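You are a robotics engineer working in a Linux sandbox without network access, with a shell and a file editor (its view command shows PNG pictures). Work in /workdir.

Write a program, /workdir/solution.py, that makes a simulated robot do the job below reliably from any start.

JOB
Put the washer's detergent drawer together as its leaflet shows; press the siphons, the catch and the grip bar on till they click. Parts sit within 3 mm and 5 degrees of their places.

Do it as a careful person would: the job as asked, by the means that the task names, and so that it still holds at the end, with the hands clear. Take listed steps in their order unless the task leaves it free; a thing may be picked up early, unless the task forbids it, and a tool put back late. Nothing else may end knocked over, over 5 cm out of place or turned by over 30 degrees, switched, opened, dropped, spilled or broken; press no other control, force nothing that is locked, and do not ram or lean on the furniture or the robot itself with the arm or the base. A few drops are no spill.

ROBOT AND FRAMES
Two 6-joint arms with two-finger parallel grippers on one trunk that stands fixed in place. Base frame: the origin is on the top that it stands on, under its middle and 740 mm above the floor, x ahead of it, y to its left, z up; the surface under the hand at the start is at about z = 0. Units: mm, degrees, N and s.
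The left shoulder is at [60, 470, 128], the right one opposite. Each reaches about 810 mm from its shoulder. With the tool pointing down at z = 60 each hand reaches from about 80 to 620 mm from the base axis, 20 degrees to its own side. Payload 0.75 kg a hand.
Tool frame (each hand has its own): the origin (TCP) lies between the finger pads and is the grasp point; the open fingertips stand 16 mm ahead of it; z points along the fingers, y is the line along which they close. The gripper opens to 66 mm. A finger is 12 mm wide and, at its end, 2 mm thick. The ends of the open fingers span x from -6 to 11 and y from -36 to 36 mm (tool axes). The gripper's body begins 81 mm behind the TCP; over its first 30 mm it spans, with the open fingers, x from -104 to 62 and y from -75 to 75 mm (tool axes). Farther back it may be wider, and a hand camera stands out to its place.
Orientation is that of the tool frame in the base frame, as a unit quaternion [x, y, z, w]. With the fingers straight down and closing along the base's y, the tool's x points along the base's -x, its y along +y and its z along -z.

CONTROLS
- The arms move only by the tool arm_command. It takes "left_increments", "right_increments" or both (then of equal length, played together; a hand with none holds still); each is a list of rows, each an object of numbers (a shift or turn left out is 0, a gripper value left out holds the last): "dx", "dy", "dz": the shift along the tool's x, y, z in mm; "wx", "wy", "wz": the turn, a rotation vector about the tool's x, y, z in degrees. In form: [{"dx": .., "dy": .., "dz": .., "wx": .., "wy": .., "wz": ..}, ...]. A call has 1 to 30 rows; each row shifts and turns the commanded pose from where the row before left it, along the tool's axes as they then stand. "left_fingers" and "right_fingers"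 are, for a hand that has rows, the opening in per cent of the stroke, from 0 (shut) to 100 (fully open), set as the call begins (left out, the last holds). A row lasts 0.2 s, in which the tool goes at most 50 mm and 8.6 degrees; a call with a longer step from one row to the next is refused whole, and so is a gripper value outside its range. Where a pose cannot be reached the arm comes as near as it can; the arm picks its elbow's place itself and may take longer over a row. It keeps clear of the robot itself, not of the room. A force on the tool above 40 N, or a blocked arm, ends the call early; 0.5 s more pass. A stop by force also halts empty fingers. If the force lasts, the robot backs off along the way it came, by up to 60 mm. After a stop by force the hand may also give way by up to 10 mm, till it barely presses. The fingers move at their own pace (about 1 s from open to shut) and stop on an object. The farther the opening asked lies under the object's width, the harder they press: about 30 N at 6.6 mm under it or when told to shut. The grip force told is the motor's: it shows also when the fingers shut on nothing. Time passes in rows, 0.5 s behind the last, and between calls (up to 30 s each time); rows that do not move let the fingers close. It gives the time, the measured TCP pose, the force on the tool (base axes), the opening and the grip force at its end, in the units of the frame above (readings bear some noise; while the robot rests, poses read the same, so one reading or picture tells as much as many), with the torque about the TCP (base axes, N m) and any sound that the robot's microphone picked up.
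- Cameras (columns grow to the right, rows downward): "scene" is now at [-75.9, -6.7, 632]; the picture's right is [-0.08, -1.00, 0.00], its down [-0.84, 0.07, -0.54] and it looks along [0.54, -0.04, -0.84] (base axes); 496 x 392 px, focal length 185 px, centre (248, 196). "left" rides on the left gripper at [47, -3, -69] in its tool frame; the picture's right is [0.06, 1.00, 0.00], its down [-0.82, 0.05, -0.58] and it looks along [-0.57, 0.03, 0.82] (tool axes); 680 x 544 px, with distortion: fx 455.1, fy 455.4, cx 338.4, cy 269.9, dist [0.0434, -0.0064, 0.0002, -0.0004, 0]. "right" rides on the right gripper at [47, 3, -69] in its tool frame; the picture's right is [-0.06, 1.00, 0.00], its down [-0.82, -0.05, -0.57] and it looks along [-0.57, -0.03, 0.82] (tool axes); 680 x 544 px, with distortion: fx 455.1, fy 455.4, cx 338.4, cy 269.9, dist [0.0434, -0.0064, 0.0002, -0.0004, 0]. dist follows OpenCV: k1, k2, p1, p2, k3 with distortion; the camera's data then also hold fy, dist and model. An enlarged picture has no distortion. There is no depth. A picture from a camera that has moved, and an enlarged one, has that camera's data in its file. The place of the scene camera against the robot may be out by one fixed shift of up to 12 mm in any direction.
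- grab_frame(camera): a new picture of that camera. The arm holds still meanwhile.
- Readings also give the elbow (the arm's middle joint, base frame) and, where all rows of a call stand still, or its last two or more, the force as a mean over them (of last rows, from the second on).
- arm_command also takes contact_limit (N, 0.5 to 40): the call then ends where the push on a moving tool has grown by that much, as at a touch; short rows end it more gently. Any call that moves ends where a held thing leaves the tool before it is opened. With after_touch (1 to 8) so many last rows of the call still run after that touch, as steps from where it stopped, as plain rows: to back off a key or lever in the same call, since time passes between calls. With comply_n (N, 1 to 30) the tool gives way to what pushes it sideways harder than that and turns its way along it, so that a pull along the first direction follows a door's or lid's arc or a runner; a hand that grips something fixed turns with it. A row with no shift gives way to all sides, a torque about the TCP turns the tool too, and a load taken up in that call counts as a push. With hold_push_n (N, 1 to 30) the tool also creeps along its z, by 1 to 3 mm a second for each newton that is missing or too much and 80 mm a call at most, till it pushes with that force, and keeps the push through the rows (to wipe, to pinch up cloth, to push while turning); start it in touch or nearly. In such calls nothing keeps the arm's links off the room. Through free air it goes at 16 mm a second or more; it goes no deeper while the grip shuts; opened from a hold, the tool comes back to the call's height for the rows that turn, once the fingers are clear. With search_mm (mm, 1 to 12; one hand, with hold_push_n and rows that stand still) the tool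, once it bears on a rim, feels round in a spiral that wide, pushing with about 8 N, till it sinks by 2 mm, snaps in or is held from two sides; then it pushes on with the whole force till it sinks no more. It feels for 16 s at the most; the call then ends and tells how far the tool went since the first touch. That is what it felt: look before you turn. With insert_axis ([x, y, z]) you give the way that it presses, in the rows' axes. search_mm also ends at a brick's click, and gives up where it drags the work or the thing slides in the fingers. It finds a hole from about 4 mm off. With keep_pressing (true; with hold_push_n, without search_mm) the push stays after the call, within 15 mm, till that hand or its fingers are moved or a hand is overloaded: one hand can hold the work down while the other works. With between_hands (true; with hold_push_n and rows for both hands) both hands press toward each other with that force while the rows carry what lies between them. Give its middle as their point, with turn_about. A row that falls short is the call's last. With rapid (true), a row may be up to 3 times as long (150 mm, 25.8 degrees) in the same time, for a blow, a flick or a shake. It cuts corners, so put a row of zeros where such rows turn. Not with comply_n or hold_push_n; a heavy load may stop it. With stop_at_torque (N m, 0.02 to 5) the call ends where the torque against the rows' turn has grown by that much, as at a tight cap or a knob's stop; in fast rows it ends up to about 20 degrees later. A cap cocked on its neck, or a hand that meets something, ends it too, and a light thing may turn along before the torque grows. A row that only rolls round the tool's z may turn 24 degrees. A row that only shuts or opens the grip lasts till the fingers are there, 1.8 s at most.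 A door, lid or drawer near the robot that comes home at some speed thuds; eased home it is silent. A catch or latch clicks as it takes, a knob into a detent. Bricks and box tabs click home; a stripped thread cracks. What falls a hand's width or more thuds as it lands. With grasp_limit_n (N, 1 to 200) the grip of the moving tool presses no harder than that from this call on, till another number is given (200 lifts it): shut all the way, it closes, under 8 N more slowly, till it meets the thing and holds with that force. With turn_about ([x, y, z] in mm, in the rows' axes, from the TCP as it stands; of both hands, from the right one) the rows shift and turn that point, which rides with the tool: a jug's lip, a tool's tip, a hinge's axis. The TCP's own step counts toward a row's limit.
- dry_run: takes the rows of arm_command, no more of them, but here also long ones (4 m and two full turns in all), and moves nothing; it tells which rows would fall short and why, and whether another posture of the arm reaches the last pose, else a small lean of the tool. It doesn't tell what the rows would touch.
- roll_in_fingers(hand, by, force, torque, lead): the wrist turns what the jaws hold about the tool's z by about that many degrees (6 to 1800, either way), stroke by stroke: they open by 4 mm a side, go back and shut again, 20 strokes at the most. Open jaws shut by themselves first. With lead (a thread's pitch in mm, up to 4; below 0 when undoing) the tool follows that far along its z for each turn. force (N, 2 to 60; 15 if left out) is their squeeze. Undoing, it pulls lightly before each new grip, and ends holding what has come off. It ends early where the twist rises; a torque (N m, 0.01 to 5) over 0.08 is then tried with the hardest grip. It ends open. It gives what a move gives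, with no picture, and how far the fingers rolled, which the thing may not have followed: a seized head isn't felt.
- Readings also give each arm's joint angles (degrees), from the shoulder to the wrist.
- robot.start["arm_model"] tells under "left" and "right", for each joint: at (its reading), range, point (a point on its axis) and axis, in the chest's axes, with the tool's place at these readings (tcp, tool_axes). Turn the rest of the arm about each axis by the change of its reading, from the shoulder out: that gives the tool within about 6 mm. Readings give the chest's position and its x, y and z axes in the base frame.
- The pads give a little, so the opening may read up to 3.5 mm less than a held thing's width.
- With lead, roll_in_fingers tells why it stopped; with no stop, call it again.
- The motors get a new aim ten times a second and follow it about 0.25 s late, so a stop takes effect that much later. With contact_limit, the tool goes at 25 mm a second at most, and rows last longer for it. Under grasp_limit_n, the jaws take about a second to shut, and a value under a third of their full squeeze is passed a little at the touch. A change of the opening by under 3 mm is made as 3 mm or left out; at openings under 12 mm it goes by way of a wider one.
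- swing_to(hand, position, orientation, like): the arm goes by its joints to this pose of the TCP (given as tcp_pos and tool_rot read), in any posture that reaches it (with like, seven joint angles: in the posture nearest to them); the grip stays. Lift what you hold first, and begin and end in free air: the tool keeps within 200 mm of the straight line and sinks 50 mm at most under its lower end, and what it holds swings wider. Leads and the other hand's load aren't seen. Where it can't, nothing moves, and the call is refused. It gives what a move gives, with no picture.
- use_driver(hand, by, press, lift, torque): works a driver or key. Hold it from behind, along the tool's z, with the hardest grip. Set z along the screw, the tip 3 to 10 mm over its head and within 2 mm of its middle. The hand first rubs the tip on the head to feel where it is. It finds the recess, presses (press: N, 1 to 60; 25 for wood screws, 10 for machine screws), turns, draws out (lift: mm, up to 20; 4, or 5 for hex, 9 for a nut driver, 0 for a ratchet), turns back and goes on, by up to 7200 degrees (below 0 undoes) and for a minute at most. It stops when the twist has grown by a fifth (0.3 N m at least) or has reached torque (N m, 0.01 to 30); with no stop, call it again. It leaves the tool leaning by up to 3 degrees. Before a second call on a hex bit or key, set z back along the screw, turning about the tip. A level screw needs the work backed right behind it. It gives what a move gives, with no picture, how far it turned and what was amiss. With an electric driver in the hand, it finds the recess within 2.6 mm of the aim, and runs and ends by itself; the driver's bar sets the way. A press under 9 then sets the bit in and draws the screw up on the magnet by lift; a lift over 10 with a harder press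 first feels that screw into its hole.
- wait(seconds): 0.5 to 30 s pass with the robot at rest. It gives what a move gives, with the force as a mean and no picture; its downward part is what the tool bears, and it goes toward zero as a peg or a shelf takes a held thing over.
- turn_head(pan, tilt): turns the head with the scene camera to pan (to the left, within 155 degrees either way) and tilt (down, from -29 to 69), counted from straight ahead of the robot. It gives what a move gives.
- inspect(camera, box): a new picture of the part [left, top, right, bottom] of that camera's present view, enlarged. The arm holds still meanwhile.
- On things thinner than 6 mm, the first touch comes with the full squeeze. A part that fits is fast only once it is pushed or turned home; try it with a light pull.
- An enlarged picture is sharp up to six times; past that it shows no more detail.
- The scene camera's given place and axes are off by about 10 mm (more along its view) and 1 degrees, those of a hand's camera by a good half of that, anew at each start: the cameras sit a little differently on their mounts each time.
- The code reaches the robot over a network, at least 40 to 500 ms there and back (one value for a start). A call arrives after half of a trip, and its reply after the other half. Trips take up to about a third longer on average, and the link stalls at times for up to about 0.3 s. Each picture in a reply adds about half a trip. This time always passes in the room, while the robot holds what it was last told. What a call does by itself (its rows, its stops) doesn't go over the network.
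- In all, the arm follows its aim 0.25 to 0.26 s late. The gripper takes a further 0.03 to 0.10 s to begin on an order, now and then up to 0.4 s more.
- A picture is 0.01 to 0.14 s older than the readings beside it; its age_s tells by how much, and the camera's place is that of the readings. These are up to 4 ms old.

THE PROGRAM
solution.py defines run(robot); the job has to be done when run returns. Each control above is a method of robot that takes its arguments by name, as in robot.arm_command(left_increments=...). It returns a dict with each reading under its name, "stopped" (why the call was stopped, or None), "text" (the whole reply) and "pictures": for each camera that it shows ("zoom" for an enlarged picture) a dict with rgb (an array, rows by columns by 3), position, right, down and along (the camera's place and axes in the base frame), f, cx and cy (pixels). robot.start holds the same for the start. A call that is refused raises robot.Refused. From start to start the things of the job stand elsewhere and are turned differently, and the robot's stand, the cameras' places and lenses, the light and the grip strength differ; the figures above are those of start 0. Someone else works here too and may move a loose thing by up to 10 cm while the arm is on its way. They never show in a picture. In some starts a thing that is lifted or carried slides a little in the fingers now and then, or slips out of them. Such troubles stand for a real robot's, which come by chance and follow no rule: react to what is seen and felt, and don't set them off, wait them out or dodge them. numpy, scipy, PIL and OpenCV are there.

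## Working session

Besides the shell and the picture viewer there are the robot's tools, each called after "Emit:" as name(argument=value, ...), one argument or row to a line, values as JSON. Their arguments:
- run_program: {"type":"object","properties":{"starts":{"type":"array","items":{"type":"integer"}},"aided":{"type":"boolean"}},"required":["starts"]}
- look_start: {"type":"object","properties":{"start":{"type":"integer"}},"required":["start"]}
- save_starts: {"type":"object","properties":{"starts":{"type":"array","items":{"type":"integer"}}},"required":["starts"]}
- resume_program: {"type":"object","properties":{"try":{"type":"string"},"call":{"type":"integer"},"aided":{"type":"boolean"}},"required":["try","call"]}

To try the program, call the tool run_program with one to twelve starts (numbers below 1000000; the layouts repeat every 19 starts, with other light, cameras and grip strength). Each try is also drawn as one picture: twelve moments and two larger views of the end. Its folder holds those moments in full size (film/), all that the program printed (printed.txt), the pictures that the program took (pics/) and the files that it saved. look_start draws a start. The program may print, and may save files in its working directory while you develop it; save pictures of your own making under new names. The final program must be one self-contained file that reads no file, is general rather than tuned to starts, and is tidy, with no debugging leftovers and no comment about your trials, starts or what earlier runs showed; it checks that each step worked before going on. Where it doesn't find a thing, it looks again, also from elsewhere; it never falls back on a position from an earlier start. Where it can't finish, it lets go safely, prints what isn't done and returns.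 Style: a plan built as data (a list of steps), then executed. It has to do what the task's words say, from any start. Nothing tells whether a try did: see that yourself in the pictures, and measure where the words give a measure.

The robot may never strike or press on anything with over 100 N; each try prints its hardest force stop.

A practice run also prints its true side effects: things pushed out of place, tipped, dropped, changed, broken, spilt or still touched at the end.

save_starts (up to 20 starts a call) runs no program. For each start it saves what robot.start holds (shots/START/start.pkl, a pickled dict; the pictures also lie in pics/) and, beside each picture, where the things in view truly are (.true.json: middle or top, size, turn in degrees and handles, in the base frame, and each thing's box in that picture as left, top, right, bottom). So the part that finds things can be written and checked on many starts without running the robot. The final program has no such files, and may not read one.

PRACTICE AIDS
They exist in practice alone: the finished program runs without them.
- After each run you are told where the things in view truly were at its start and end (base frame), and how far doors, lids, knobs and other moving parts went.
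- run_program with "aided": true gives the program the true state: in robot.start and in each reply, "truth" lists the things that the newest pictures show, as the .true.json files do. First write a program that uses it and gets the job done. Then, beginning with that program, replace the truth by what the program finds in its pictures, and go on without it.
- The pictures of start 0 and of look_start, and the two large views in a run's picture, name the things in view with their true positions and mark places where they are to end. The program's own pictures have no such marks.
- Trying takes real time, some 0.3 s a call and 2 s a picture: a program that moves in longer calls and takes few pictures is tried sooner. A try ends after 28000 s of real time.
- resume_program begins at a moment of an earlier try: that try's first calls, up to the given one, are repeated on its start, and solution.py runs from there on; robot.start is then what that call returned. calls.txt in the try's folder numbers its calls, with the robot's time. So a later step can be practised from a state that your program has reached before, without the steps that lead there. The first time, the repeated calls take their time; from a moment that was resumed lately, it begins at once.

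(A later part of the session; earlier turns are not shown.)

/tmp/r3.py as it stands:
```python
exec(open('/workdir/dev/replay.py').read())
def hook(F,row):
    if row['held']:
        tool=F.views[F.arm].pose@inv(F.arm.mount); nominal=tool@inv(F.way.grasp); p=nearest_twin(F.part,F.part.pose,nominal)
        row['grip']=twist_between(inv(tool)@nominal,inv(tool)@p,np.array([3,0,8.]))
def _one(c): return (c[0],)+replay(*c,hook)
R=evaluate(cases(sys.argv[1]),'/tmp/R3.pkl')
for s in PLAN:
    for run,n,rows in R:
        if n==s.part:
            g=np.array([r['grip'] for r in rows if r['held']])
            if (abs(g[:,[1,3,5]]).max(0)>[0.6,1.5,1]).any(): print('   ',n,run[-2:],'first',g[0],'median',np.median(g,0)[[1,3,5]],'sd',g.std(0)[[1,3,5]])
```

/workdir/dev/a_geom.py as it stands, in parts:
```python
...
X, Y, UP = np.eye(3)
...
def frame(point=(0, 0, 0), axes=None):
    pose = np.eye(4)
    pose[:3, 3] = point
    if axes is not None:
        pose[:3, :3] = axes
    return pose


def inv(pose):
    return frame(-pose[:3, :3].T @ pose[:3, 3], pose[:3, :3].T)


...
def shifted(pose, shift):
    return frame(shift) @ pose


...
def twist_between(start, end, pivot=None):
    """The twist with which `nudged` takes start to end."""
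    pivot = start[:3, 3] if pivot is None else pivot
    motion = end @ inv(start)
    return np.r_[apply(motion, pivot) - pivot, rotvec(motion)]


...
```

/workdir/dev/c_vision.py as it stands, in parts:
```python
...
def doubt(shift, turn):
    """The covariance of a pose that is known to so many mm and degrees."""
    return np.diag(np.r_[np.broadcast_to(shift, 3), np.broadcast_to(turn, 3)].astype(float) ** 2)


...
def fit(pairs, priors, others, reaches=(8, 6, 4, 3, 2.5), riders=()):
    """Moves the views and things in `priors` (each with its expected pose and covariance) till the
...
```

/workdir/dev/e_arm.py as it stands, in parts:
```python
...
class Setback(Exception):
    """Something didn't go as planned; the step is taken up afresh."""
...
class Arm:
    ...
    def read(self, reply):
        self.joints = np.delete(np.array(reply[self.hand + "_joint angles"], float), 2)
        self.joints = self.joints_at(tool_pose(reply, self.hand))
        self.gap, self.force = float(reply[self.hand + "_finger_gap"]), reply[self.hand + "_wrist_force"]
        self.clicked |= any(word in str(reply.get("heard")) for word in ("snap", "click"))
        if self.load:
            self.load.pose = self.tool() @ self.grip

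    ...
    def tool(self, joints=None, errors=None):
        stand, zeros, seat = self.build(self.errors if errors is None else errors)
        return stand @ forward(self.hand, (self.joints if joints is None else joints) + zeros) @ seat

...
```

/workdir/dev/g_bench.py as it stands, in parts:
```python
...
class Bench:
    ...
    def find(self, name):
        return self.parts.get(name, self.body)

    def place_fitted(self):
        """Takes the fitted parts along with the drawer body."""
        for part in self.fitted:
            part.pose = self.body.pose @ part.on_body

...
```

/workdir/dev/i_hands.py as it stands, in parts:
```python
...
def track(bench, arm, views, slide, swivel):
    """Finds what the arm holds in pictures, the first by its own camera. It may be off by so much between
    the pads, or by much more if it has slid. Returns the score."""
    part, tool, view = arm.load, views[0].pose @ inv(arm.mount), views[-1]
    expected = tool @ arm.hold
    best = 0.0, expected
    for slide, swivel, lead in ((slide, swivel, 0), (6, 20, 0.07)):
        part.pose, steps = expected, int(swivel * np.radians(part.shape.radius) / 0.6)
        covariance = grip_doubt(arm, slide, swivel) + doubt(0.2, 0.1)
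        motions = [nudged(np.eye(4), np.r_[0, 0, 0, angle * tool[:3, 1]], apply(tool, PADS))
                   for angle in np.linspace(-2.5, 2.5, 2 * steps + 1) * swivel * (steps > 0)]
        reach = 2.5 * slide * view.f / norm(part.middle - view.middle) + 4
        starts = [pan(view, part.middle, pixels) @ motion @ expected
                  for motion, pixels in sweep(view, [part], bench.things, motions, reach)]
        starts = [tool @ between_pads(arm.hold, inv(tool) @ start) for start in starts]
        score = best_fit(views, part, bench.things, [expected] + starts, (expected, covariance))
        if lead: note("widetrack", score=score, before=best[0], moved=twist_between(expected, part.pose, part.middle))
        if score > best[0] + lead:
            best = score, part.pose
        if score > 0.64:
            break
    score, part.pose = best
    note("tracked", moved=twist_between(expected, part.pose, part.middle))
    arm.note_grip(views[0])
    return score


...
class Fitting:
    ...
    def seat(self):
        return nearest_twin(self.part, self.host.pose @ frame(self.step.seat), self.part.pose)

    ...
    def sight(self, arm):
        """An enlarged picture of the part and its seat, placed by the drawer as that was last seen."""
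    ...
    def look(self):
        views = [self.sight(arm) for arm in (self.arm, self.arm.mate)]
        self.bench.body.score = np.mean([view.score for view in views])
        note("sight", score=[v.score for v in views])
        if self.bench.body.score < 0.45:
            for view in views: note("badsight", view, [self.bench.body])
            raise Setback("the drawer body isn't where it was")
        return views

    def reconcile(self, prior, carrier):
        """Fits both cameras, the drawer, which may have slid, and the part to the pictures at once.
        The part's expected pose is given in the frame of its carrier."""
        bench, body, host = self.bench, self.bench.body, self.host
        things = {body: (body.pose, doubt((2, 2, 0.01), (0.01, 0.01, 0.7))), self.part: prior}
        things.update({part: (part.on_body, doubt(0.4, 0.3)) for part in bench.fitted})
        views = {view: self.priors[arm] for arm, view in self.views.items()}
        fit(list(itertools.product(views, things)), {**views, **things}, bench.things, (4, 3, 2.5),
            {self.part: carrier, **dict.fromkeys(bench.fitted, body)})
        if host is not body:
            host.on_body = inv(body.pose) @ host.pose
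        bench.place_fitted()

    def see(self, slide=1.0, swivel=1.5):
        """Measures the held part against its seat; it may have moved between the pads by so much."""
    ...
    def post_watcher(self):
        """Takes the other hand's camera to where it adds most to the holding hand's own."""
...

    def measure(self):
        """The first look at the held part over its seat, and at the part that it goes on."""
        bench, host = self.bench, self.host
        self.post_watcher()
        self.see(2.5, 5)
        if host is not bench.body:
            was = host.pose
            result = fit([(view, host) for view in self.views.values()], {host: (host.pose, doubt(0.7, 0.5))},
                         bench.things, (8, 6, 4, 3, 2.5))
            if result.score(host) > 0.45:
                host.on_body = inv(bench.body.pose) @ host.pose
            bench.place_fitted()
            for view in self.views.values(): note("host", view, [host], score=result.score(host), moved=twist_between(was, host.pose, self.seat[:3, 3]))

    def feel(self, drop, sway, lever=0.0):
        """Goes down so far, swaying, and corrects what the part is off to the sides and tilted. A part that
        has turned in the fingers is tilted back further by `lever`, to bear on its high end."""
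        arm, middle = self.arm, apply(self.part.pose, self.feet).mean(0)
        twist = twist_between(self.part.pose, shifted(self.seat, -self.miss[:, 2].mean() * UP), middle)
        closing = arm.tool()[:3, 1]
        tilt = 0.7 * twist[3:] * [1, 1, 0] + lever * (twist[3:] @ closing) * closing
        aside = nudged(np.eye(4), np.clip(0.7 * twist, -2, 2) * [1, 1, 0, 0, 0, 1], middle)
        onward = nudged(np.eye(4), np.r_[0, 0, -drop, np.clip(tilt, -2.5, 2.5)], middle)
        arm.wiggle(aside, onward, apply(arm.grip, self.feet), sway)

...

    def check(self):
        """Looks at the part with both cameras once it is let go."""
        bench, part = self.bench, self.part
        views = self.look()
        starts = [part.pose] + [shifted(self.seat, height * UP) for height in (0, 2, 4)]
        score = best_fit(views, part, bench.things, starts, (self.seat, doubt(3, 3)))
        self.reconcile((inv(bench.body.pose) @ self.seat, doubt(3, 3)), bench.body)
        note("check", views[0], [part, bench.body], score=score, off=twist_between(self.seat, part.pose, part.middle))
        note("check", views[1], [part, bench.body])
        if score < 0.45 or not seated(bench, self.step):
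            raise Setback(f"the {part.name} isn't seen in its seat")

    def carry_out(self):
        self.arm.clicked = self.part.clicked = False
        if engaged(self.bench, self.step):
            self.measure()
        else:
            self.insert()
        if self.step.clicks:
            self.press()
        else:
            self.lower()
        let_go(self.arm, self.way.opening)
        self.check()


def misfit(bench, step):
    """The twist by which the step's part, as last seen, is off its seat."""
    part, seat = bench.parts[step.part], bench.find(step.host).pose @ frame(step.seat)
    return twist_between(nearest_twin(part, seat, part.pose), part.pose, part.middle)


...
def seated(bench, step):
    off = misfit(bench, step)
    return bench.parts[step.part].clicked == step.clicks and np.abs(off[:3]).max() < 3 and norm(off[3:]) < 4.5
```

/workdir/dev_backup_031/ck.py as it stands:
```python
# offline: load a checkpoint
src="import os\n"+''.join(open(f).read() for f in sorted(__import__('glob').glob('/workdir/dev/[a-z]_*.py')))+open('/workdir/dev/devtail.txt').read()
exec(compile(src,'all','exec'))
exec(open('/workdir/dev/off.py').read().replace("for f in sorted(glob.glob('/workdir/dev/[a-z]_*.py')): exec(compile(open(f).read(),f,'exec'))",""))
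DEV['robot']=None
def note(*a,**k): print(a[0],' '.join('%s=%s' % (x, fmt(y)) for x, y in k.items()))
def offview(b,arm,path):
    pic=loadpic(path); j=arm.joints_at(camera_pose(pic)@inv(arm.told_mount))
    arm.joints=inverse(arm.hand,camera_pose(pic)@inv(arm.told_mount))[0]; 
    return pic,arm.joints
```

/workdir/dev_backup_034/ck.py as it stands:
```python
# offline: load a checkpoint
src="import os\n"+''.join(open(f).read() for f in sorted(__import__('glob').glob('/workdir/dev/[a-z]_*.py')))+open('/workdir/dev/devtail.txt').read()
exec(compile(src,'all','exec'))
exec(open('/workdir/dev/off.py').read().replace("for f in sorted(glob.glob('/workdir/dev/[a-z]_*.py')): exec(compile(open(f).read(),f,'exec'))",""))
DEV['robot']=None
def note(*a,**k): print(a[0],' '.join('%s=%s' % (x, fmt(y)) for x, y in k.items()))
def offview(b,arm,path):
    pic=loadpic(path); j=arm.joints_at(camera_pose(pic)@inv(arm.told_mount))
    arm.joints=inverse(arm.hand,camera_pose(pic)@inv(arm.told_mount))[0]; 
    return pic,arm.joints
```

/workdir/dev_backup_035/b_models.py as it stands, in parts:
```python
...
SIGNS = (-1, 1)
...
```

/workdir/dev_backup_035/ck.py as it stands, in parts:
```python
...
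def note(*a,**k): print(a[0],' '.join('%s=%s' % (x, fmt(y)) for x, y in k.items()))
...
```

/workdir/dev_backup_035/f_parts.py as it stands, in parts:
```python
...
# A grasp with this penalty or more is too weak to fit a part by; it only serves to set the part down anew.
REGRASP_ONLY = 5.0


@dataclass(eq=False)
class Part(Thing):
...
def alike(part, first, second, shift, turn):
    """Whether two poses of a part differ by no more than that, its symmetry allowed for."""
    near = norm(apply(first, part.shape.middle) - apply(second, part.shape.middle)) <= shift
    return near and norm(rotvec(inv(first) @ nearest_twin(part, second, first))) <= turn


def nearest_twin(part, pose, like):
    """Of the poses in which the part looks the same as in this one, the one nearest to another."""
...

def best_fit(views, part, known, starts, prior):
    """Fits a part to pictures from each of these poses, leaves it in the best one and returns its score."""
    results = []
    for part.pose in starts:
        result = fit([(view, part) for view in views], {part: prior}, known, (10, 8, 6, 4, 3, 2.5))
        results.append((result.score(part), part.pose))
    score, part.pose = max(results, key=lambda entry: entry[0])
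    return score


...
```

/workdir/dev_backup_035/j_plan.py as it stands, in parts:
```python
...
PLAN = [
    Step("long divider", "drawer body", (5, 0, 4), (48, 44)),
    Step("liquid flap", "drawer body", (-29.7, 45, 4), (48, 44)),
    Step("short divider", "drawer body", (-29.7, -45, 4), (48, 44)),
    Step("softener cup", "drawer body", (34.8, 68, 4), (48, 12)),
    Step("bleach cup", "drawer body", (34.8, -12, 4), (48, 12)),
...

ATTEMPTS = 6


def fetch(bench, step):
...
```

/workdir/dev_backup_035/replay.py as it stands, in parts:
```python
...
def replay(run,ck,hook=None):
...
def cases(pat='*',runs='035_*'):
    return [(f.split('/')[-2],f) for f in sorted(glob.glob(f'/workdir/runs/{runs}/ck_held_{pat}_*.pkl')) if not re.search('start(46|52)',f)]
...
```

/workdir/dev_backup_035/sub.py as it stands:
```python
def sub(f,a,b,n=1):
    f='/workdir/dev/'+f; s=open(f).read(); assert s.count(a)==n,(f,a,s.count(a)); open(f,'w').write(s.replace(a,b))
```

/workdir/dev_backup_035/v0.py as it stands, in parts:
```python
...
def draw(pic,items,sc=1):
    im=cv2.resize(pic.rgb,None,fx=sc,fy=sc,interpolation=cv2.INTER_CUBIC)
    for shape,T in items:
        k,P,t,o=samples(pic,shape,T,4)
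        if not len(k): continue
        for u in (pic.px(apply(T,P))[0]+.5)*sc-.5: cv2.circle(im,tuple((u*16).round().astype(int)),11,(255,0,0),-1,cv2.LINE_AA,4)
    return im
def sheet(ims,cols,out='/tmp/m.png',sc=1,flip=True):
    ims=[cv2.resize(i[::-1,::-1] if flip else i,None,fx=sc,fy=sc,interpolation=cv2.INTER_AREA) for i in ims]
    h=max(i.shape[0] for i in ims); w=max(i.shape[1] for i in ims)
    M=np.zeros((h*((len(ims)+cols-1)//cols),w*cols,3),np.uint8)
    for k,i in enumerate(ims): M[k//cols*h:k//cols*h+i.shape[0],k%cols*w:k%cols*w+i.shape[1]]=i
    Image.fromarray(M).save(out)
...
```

```bash
cd /workdir && cat > /tmp/r7.py <<'E'
exec(open('/workdir/dev/replay.py').read())
R=pickle.load(open('/tmp/R3.pkl','rb')); R0={(a,b):{r['call']:r for r in rows} for a,b,rows in pickle.load(open('/tmp/R0.pkl','rb'))}
for run,n,rows in R:
    for r in rows:
        lat=r['miss'][:,:2].mean(0)
        if r['held'] and r['engaged'] and abs(lat).max()>1.55 or not r['held'] and (abs(r['off'][:3]).max()>1.3 or abs(r['off'][3:]).max()>1.5) or not r['ok']:
            print(run,n,r['call'],'held' if r['held'] else 'check',r['ok'],'lat',lat,'off',r['off'],'old',R0[run,n][r['call']]['off'])
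E
python3 /tmp/r7.py
```

```text
035_start45 bleach siphon 432 check True lat [-2.19  0.01] off [ 2.19  0.01 -0.05 -0.05 -0.   -0.  ] old [ 0.74 -0.4   0.06 -0.11 -0.28  0.  ]
035_start45 grip bar 597 check True lat [0.45 0.89] off [-0.41 -0.36  0.27 -4.    0.32  0.64] old [-1.17 -0.12  0.08 -4.18  0.07  0.16]
035_start45 liquid flap 121 held True lat [-1.81  0.81] off [ 0.99  0.09 -0.78 -1.7  -1.55  0.37] old [ 1.    0.66 -0.98 -0.82 -1.77 -0.02]
035_start45 liquid flap 128 check True lat [-1.44  0.04] off [ 0.98 -0.13 -1.46  0.17 -0.89  0.14] old [ 0.98 -0.09 -1.48  0.25 -0.88  0.12]
035_start48 bleach siphon 370 held True lat [0.96 2.49] off [ 0.5  -1.89 25.35 -0.66  1.62  0.01] old [-0.69 -2.37 25.23 -0.37  0.86  0.  ]
035_start48 grip bar 552 held True lat [-0.78 -1.91] off [ 0.62  1.57  0.67  2.48 -1.09  0.29] old [ 0.6  -0.74  1.75 -0.09 -1.65 -1.36]
035_start48 liquid flap 121 held True lat [-1.57  0.77] off [ 1.39 -0.61 -0.04 -0.29 -0.33  0.04] old [ 1.16 -0.08 -0.45  0.45 -0.03  0.12]
035_start48 softener siphon 323 held True lat [ 2.21 -0.59] off [-2.02  0.84 21.46 -0.3   0.23 -0.  ] old [-1.45 -0.2  21.21 -0.23  0.19 -0.  ]
035_start48 softener siphon 335 check True lat [2.84 0.13] off [-2.62  0.02  0.12 -0.32  0.48 -0.  ] old [-1.15 -0.95 -0.03 -0.25  0.45 -0.  ]
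035_start49 short divider 177 held True lat [-1.82  1.03] off [ 1.39 -0.79  4.03 -0.38 -0.71  0.42] old [ 1.02 -0.65  4.44  0.14  0.22 -0.05]
035_start50 release catch 491 check False lat [-0.58 -1.72] off [ 0.55  0.86 -0.41  4.36 -0.09  2.46] old [0.07 0.12 0.62 0.42 0.08 0.61]
035_start51 long divider 74 held True lat [ 0.28 -1.61] off [-0.5   1.45  3.35  0.32 -0.47  0.18] old [ 0.14  0.81  2.77  0.2  -0.11  0.11]
035_start51 long divider 77 held True lat [-0.21 -1.58] off [-0.1   1.57  0.65  0.02 -0.74 -0.01] old [ 0.67  0.45 -0.02 -0.23 -0.71 -0.26]
035_start53 grip bar 596 held True lat [-1.4  -1.68] off [1.43 1.42 3.65 1.35 0.2  0.28] old [ 1.67  1.16  3.92 -0.01 -0.08  0.06]
035_start53 grip bar 607 check True lat [-0.97 -2.08] off [ 0.96  2.12 -1.21 -0.3   0.    0.14] old [ 2.12  2.85 -1.11 -0.05  0.25  0.56]
035_start53 liquid flap 121 held True lat [-1.1   4.09] off [ 1.08 -2.1   1.02 -3.58 -0.03 -0.2 ] old [ 0.96 -1.24  2.58  0.23  0.11  0.  ]
035_start53 short divider 174 check True lat [-1.19  0.95] off [ 0.91  0.05 -0.68 -1.91 -0.54 -0.73] old [ 1.31 -0.18 -0.12  0.17 -0.13 -0.01]
035_start53 softener siphon 325 check True lat [-3.22 -0.17] off [ 2.69  0.19  0.09 -0.03 -1.14  0.  ] old [-1.17  0.08  0.35 -0.17 -1.31  0.  ]
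035_start54 liquid flap 118 held True lat [-1.57  1.65] off [ 1.38 -0.61 -0.94 -2.02 -0.35 -0.57] old [ 1.14 -0.06 -1.24 -0.59 -0.53 -0.63]
035_start54 liquid flap 125 check True lat [-0.77  0.52] off [ 1.08 -0.42 -1.86 -0.22  0.6  -0.45] old [ 1.16 -0.69 -1.76 -0.11  0.53 -0.55]
035_start54 long divider 68 held True lat [ 0.24 -2.3 ] off [ 0.23  2.59 40.01 -0.26  0.41 -0.14] old [-0.12 -0.25 40.14 -0.15  0.17 -0.  ]
035_start55 liquid flap 127 held True lat [-0.22  1.83] off [ 0.27 -0.71  1.06 -2.01  0.08 -0.04] old [ 0.31 -0.7   1.   -1.96  0.09  0.02]
035_start56 grip bar 588 held True lat [-0.53 -2.07] off [ 0.55  0.84  3.58  6.36  0.06 -0.11] old [-0.14  0.52  3.52  1.08  0.17 -0.49]
```

```bash
cd /workdir && cat > /tmp/r8.py <<'E'
exec(open('/workdir/dev/replay.py').read())
ims=[];lab=[]
def hook(F,row):
    b=F.bench
    if abs(row['call']-C[0])<12: print(row['call'],row['held'],row['off'],'scores',[round(v.score,2) for v in F.views.values()],'host',(inv(b.body.pose)@F.host.pose)[:3,3],'part',(inv(b.body.pose)@F.part.pose)[:3,3])
    if row['call']==C[0]:
        for v in F.views.values():
            ims.append(draw(v,[F.part,b.body]+b.fitted,1.4,b.things)); lab.append(row['call'])
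for a in sys.argv[1:]:
    s,p,c=a.split(':'); C=[int(c)]; print(a)
    replay(*cases(p,'035_start'+s)[0],hook)
sheet(ims,2,labels=lab)
E
OPENBLAS_NUM_THREADS=1 python3 /tmp/r8.py 53:softener_siphon:325 50:release_catch:491
```

```text
53:softener_siphon:325
325 False [ 2.69  0.19  0.09 -0.03 -1.14  0.  ] scores [0.65, 0.64] host [32.51 68.06  3.89] part [35.8  68.23 12.13]
50:release_catch:491
491 False [ 0.55  0.86 -0.41  4.36 -0.09  2.46] scores [0.65, 0.67] host [0. 0. 0.] part [ 35.6  -83.28  35.56]
```

View /tmp/m.png

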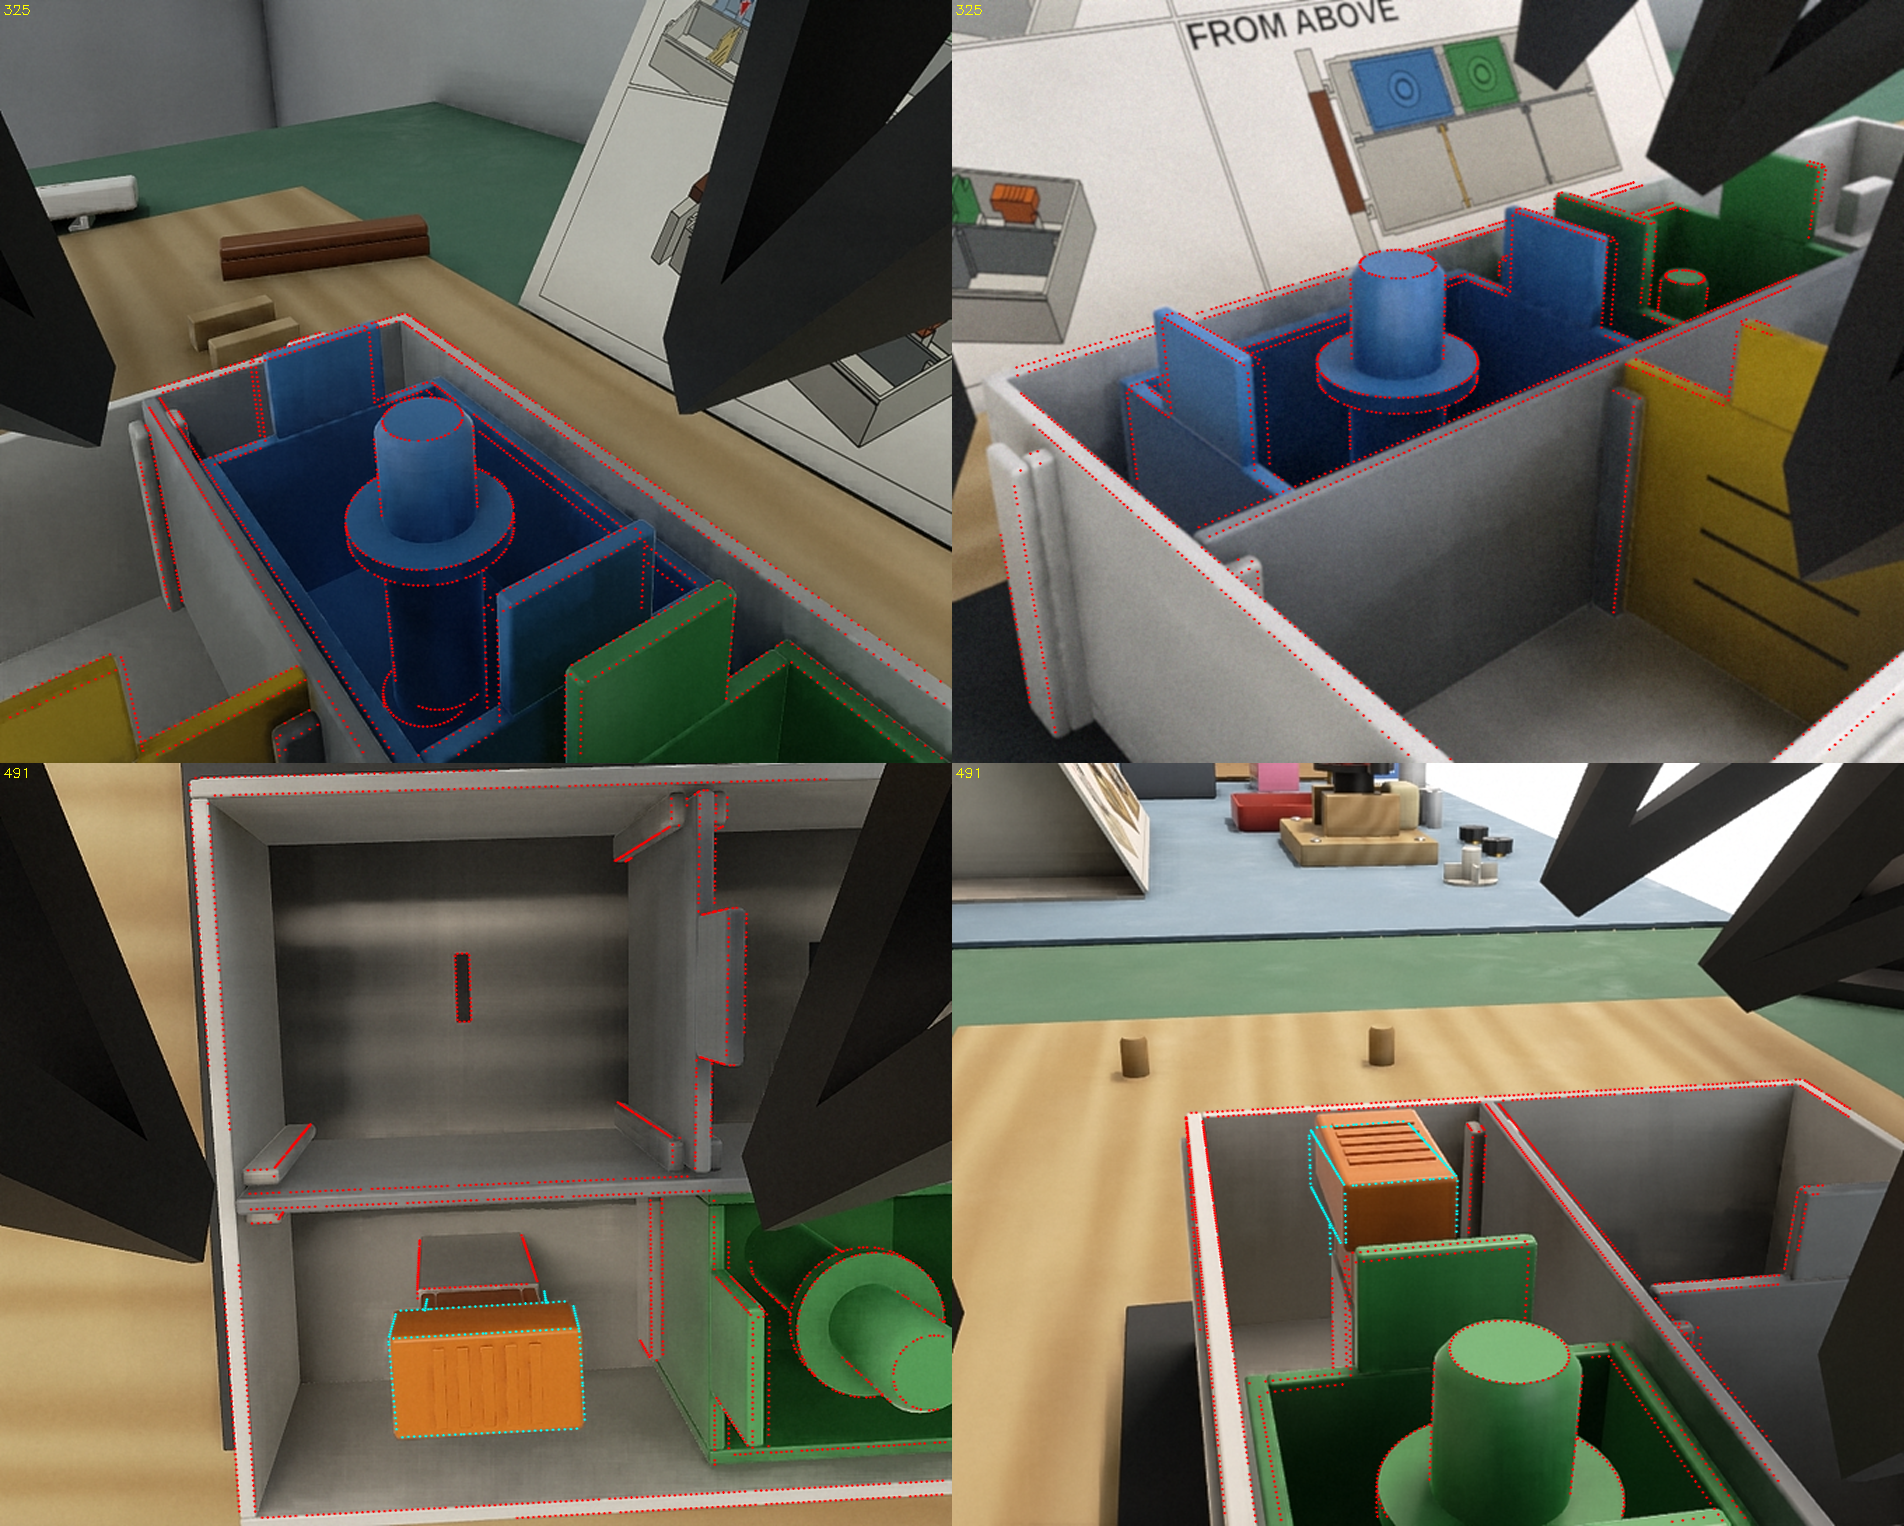

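```bash
cd /workdir && sed -i 's/<12: print/<25: print/' /tmp/r8.py && OPENBLAS_NUM_THREADS=1 python3 /tmp/r8.py 53:softener_siphon:309 54:long_divider:68 48:softener_siphon:335; grep "_host\|_check score" runs/035_start53/dev.txt | head -8
```

```text
53:softener_siphon:309
300 True [ 0.14  1.17 44.88  4.16 -2.34 -0.03] scores [0.78, 0.78] host [35.27 68.56  3.92] part [38.37 74.88 56.84]
304 True [-0.45 -0.1  34.85  0.56  0.86 -0.  ] scores [0.76, 0.78] host [35.46 68.4   3.94] part [34.14 68.9  46.99]
307 True [-0.82 -1.86 31.18 -0.17  0.86  0.  ] scores [0.77, 0.77] host [35.38 68.44  3.91] part [33.75 66.41 43.28]
310 True [ 2.38  1.87 29.52  0.17  0.49 -0.  ] scores [0.68, 0.64] host [34.72 67.51  3.88] part [36.68 69.54 41.62]
313 True [ 1.32  1.02 23.31 -1.31  1.7   0.  ] scores [0.58, 0.69] host [33.43 67.66  3.94] part [33.28 67.53 35.52]
325 False [ 2.69  0.19  0.09 -0.03 -1.14  0.  ] scores [0.65, 0.64] host [32.51 68.06  3.89] part [35.8  68.23 12.13]
54:long_divider:68
58 True [ 1.21  1.55 58.79 -0.11 -0.13 -0.3 ] scores [0.78, 0.77] host [0. 0. 0.] part [ 6.4   1.38 62.8 ]
62 True [ 0.29  2.24 52.5  -0.36  0.35 -0.42] scores [0.8, 0.79] host [0. 0. 0.] part [ 4.81  1.73 56.49]
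65 True [-0.71  2.98 45.13 -0.12  0.67  0.17] scores [0.78, 0.77] host [0. 0. 0.] part [ 3.49  2.84 49.09]
68 True [ 0.23  2.59 40.01 -0.26  0.41 -0.14] scores [0.74, 0.79] host [0. 0. 0.] part [ 4.77  2.29 44.  ]
71 True [0.59 0.44 3.66 0.23 0.06 0.07] scores [0.46, 0.8] host [0. 0. 0.] part [5.56 0.55 7.66]
74 True [ 0.65  0.04 -0.16  0.05  0.02 -0.04] scores [0.42, 0.78] host [0. 0. 0.] part [5.64 0.06 3.83]
81 False [ 0.87  0.32 -0.13  0.   -0.54 -0.02] scores [0.74, 0.79] host [0. 0. 0.] part [6.09 0.32 3.89]
48:softener_siphon:335
314 True [-0.23  1.26 37.09  0.1  -0.02  0.  ] scores [0.82, 0.71] host [36.01 68.22  4.16] part [35.79 69.6  49.45]
317 True [ 0.44 -1.71 30.83 -0.37 -0.22 -0.  ] scores [0.79, 0.67] host [35.96 67.66  4.1 ] part [36.6  65.59 43.12]
320 True [ 0.53  0.49 28.58 -0.1   0.03 -0.  ] scores [0.85, 0.7] host [35.96 67.61  4.07] part [36.45 68.01 40.85]
323 True [-2.02  0.84 21.46 -0.3   0.23 -0.  ] scores [0.76, 0.54] host [36.65 67.34  4.03] part [34.43 67.95 33.69]
335 False [-2.62  0.02  0.12 -0.32  0.48 -0.  ] scores [0.63, 0.53] host [37.47 67.29  3.98] part [34.62 67.16 12.28]
[83 199s] v044_check score=0.81 off=[0.57 -0.12 -0.04 0.12 -0.13 0.08]
[132 318s] v068_check score=0.83 off=[0.86 0.02 -0.09 0.15 0.41 0.31]
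[175 425s] v086_check score=0.80 off=[1.31 -0.18 -0.12 0.17 -0.13 -0.01]
[226 538s] v110_check score=0.81 off=[0.76 0.67 -0.06 0.06 0.29 0.17]
[275 655s] v132_check score=0.76 off=[0.03 -0.31 -0.19 0.07 0.04 -0.30]
[301 722s] v142_host score=0.74 moved=[0.10 -0.10 -0.07 0.06 0.86 -0.80]
[301 722s] v143_host score=0.74 moved=[0.10 -0.10 -0.07 0.06 0.86 -0.80]
[326 776s] v152_check score=0.58 off=[-1.17 0.08 0.36 -0.15 -1.33 -0.00]
```

View /tmp/m.png

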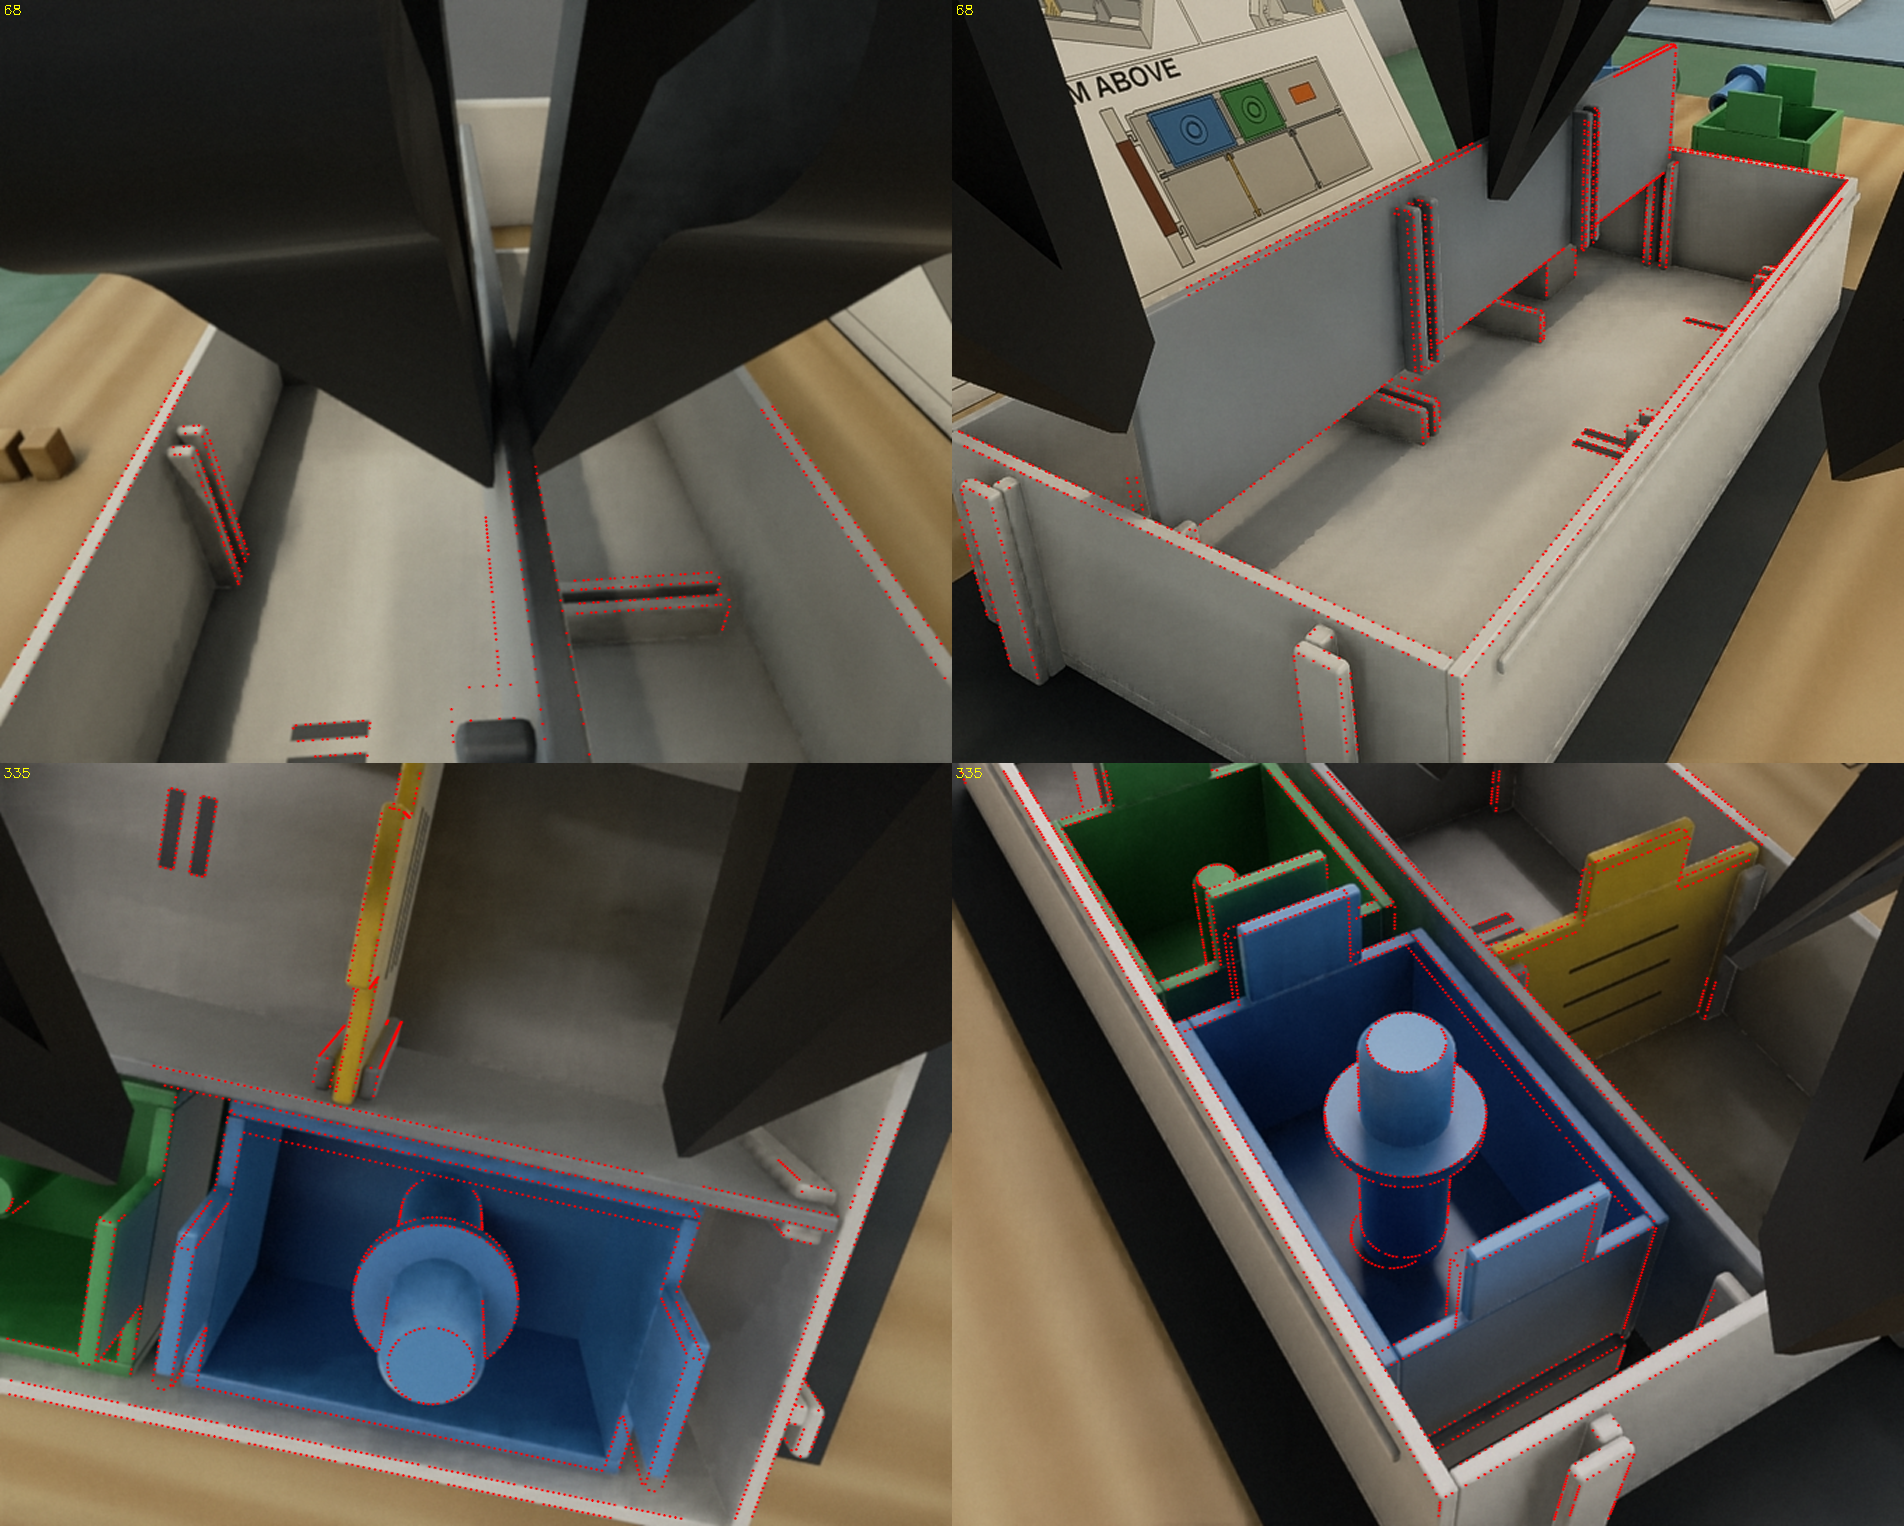

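```bash
cd /workdir && python3 - <<'E'
exec(open('/workdir/dev/sub.py').read())
s=open('/workdir/dev/i_hands.py').read()
i=s.index('    def measure(self)'); j=s.index('    def feel(')
s=s[:i]+'''    def measure(self):
        """The first look at the held part over its seat."""
        self.post_watcher()
        self.see(2.5, 5)

'''+s[j:]
i=s.index('    def check(self)'); j=s.index('    def carry_out(')
s=s[:i]+'''    def check(self):
        """Looks at the part with both cameras once it is let go. It is taken to sit in its seat unless the
        pictures bear out another pose better."""
        bench, part = self.bench, self.part
        views, seat = self.look(), self.seat
        starts = [part.pose] + [shifted(seat, height * UP) for height in (2, 4, 7)]
        loose = best_fit(views, part, bench.things, starts, (seat, doubt(3, 3))) - 0.06, part.pose
        snug = fit_seated(views, part, bench.things, seat), part.pose
        score, part.pose = max(loose, snug, key=lambda entry: entry[0])
        self.reconcile((inv(bench.body.pose) @ part.pose, PLAY), bench.body)
        note("check", views[0], [part, bench.body], score=score, loose=loose[0] - snug[0], off=twist_between(self.seat, part.pose, part.middle))
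        note("check", views[1], [part, bench.body])
        if score < 0.45 or not seated(bench, self.step):
            raise Setback(f"the {part.name} isn't seen in its seat")

'''+s[j:]
open('/workdir/dev/i_hands.py','w').write(s)
sub('i_hands.py','''        views = [self.sight(arm) for arm in (self.arm, self.arm.mate)]
        self.bench.body.score = np.mean([view.score for view in views])
        note("sight", score=[v.score for v in views])
        if self.bench.body.score < 0.45:
            for view in views: note("badsight", view, [self.bench.body])
            raise Setback("the drawer body isn't where it was")
        return views
''','''        """Takes a picture with each hand, and finds in them what the part goes on."""
        bench, body, host = self.bench, self.bench.body, self.host
        views = [self.sight(arm) for arm in (self.arm, self.arm.mate)]
        body.score = np.mean([view.score for view in views])
        note("sight", score=[v.score for v in views])
        if body.score < 0.45:
            for view in views: note("badsight", view, [body])
            raise Setback("the drawer body isn't where it was")
        if host is not body and fit_seated(views, host, bench.things, seat_of(bench, STEPS[host.name])) > 0.45:
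            host.on_body = inv(body.pose) @ host.pose
        bench.place_fitted()
        return views
''')
sub('i_hands.py','''        if host is not body:
            host.on_body = inv(body.pose) @ host.pose
        bench.place_fitted()

    def see''','''        if host is not body:
            host.on_body = inv(body.pose) @ host.pose
        bench.place_fitted()

    def see''')
sub('i_hands.py','''        return nearest_twin(self.part, self.host.pose @ frame(self.step.seat), self.part.pose)''','''        return seat_of(self.bench, self.step)''')
sub('i_hands.py','''def misfit(bench, step):
    """The twist by which the step's part, as last seen, is off its seat."""
    part, seat = bench.parts[step.part], bench.find(step.host).pose @ frame(step.seat)
    return twist_between(nearest_twin(part, seat, part.pose), part.pose, part.middle)
''','''def seat_of(bench, step):
    """The pose in which the step's part is to end."""
    part = bench.parts[step.part]
    return nearest_twin(part, bench.find(step.host).pose @ frame(step.seat), part.pose)


def misfit(bench, step):
    """The twist by which the step's part, as last seen, is off its seat."""
    part = bench.parts[step.part]
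    return twist_between(seat_of(bench, step), part.pose, part.middle)
''')
sub('j_plan.py','''

ATTEMPTS = 6''','''STEPS = {step.part: step for step in PLAN}
ATTEMPTS = 6''')
sub('f_parts.py','''def best_fit(views, part, known, starts, prior):
    """Fits a part to pictures from each of these poses, leaves it in the best one and returns its score."""
    results = []
    for part.pose in starts:
        result = fit([(view, part) for view in views], {part: prior}, known, (10, 8, 6, 4, 3, 2.5))
        results.append((result.score(part), part.pose))
    score, part.pose = max(results, key=lambda entry: entry[0])
    return score
''','''def best_fit(views, part, known, starts, prior, hops=()):
    """Fits a part to pictures from each of these poses, and then from the best find shifted by each hop.
    Leaves it in the best pose and returns its score."""
    best = 0.0, starts[0]
    for start, hop in [(start, None) for start in starts] + [(None, hop) for hop in hops]:
        part.pose = start if hop is None else shifted(best[1], hop)
        result = fit([(view, part) for view in views], {part: prior}, known, (10, 8, 6, 4, 3, 2.5))
        best = max(best, (result.score(part), part.pose), key=lambda entry: entry[0])
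    score, part.pose = best
    return score


def fit_seated(views, part, known, seat):
    """Fits a part that is taken to sit in this seat, within its play, and returns its score."""
    return best_fit(views, part, known, [shifted(seat, x * seat[:3, 0]) for x in (0, -1.2, 1.2)], (seat, PLAY))
''')
sub('f_parts.py','''REGRASP_ONLY = 5.0
''','''REGRASP_ONLY = 5.0
# How far a fitted part may be off its seat, and the thickness of the walls, whose two edges look alike.
PLAY, WALL = doubt((0.7, 0.5, 0.2), (0.4, 0.4, 0.6)), 3.0
''')
sub('i_hands.py','''        score = best_fit(views, part, bench.things, [expected] + starts, (expected, covariance))
''','''        hops = [WALL * side * axis for axis in expected[:3, :3].T for side in SIGNS if abs(axis @ tool[:3, 1]) < 0.5]
        score = best_fit(views, part, bench.things, [expected] + starts, (expected, covariance), hops)
''')
E
time OPENBLAS_NUM_THREADS=1 timeout 570 python3 /tmp/r3.py '*'; python3 /tmp/r7.py
```

```text
long divider     held n=25 mean [-0.14 -0.12] rms [0.46 0.63] max [1.03 1.59] | check mean [ 0.49  0.17 -0.05  0.05 -0.47  0.05] rms [0.58 0.36 0.1  0.08 0.48 0.14] bad 0
liquid flap      held n=29 mean [-0.49  0.31] rms [0.92 1.02] max [1.85 3.97] | check mean [ 0.5  -0.13 -0.09 -0.06  0.01 -0.11] rms [0.68 0.29 0.51 0.25 0.31 0.25] bad 0
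short divider    held n=29 mean [-0.42 -0.07] rms [0.86 0.55] max [2.63 1.14] | check mean [ 0.44 -0.16 -0.26 -0.14  0.   -0.11] rms [0.79 0.27 0.34 0.41 0.26 0.4 ] bad 0
softener cup     held n=25 mean [-0.43 -0.22] rms [0.81 0.57] max [1.5  0.97] | check mean [ 0.79  0.47 -0.07  0.09  0.12  0.02] rms [0.83 0.51 0.08 0.09 0.15 0.18] bad 0
bleach cup       held n=26 mean [-0.4  -0.21] rms [0.73 0.62] max [1.47 1.31] | check mean [ 0.61  0.36 -0.13  0.04  0.05  0.11] rms [0.75 0.58 0.14 0.07 0.11 0.24] bad 0
softener siphon  held n=8 mean [ 0.06 -0.18] rms [0.45 0.48] max [0.81 0.76] | check mean [ 0.12  0.02 -0.07  0.04 -0.36 -0.  ] rms [0.15 0.04 0.09 0.18 0.51 0.  ] bad 0
bleach siphon    held n=8 mean [0.11 0.07] rms [0.32 0.51] max [0.65 1.21] | check mean [ 0.08 -0.   -0.04 -0.01 -0.22 -0.  ] rms [0.11 0.05 0.05 0.13 0.33 0.  ] bad 0
release catch    held n=10 mean [-0.08  0.06] rms [0.83 0.49] max [2.05 0.96] | check mean [ 0.01  0.08  0.59  0.04 -0.35  0.45] rms [0.06 0.14 0.59 0.23 0.48 0.56] bad 0
front panel      held n=27 mean [0.12 0.25] rms [0.27 0.33] max [0.61 0.55] | check mean [-0.12 -0.23  0.18  0.09  0.11  0.13] rms [0.43 0.38 0.22 0.12 0.12 0.16] bad 0
grip bar         held n=9 mean [-0.32 -0.49] rms [0.56 0.77] max [1.04 1.59] | check mean [ 0.   -0.02 -0.15 -0.53  0.21  0.45] rms [0.27 0.31 0.29 0.86 0.26 0.51] bad 0
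    liquid flap 53 first [-0.02 -0.14 -0.75 -0.02  0.27 -0.13] median [-0.15  0.01 -0.1 ] sd [0.02 1.05 0.2 ]
    grip bar 51 first [ 2.37 -0.47 -3.49 -1.67  0.25  0.09] median [-0.36 -1.74  0.02] sd [0.23 0.48 0.24]
035_start45 liquid flap 121 held True lat [-1.85  0.78] off [ 1.01  0.1  -0.79 -1.66 -1.58  0.34] old [ 1.    0.66 -0.98 -0.82 -1.77 -0.02]
035_start45 liquid flap 128 check True lat [-1.42  0.1 ] off [ 1.   -0.17 -1.43  0.15 -0.83  0.12] old [ 0.98 -0.09 -1.48  0.25 -0.88  0.12]
035_start48 liquid flap 121 held True lat [-1.57  0.83] off [ 1.43 -0.65  0.01 -0.33 -0.27  0.07] old [ 1.16 -0.08 -0.45  0.45 -0.03  0.12]
035_start49 release catch 431 held True lat [-2.05  0.16] off [ 0.19 -0.35  5.6   0.6  -6.02  0.08] old [-0.42 -0.34  6.46  0.18 -0.62  0.21]
035_start51 long divider 74 held True lat [ 0.22 -1.58] off [-0.46  1.43  3.31  0.31 -0.5   0.16] old [ 0.14  0.81  2.77  0.2  -0.11  0.11]
035_start51 long divider 77 held True lat [-0.18 -1.59] off [-0.13  1.61  0.69 -0.04 -0.72 -0.07] old [ 0.67  0.45 -0.02 -0.23 -0.71 -0.26]
035_start53 liquid flap 121 held True lat [-0.91  3.97] off [ 1.   -1.87  2.8  -3.56  0.16 -0.11] old [ 0.96 -1.24  2.58  0.23  0.11  0.  ]
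035_start54 grip bar 566 check True lat [0.22 0.77] off [-0.17 -0.53  0.16 -1.81  0.32  0.69] old [-0.08  1.35 -1.02 -1.64 -0.24 -0.55]
035_start54 liquid flap 118 held True lat [-1.58  1.65] off [ 1.39 -0.6  -0.94 -2.02 -0.36 -0.57] old [ 1.14 -0.06 -1.24 -0.59 -0.53 -0.63]
035_start55 liquid flap 127 held True lat [-0.23  1.83] off [ 0.27 -0.71  1.06 -2.01  0.08 -0.04] old [ 0.31 -0.7   1.   -1.96  0.09  0.02]
035_start56 grip bar 588 held True lat [-0.35 -1.59] off [0.41 0.35 3.76 6.38 0.28 0.26] old [-0.14  0.52  3.52  1.08  0.17 -0.49]
035_start56 short divider 167 held True lat [-2.63  1.06] off [ 2.36 -0.47 -0.35 -1.16 -0.51 -0.75] old [ 2.45 -0.68 -0.18 -0.84 -0.45 -0.79]
real	3m48.775s
user	7m27.133s
sys	0m4.195s
```

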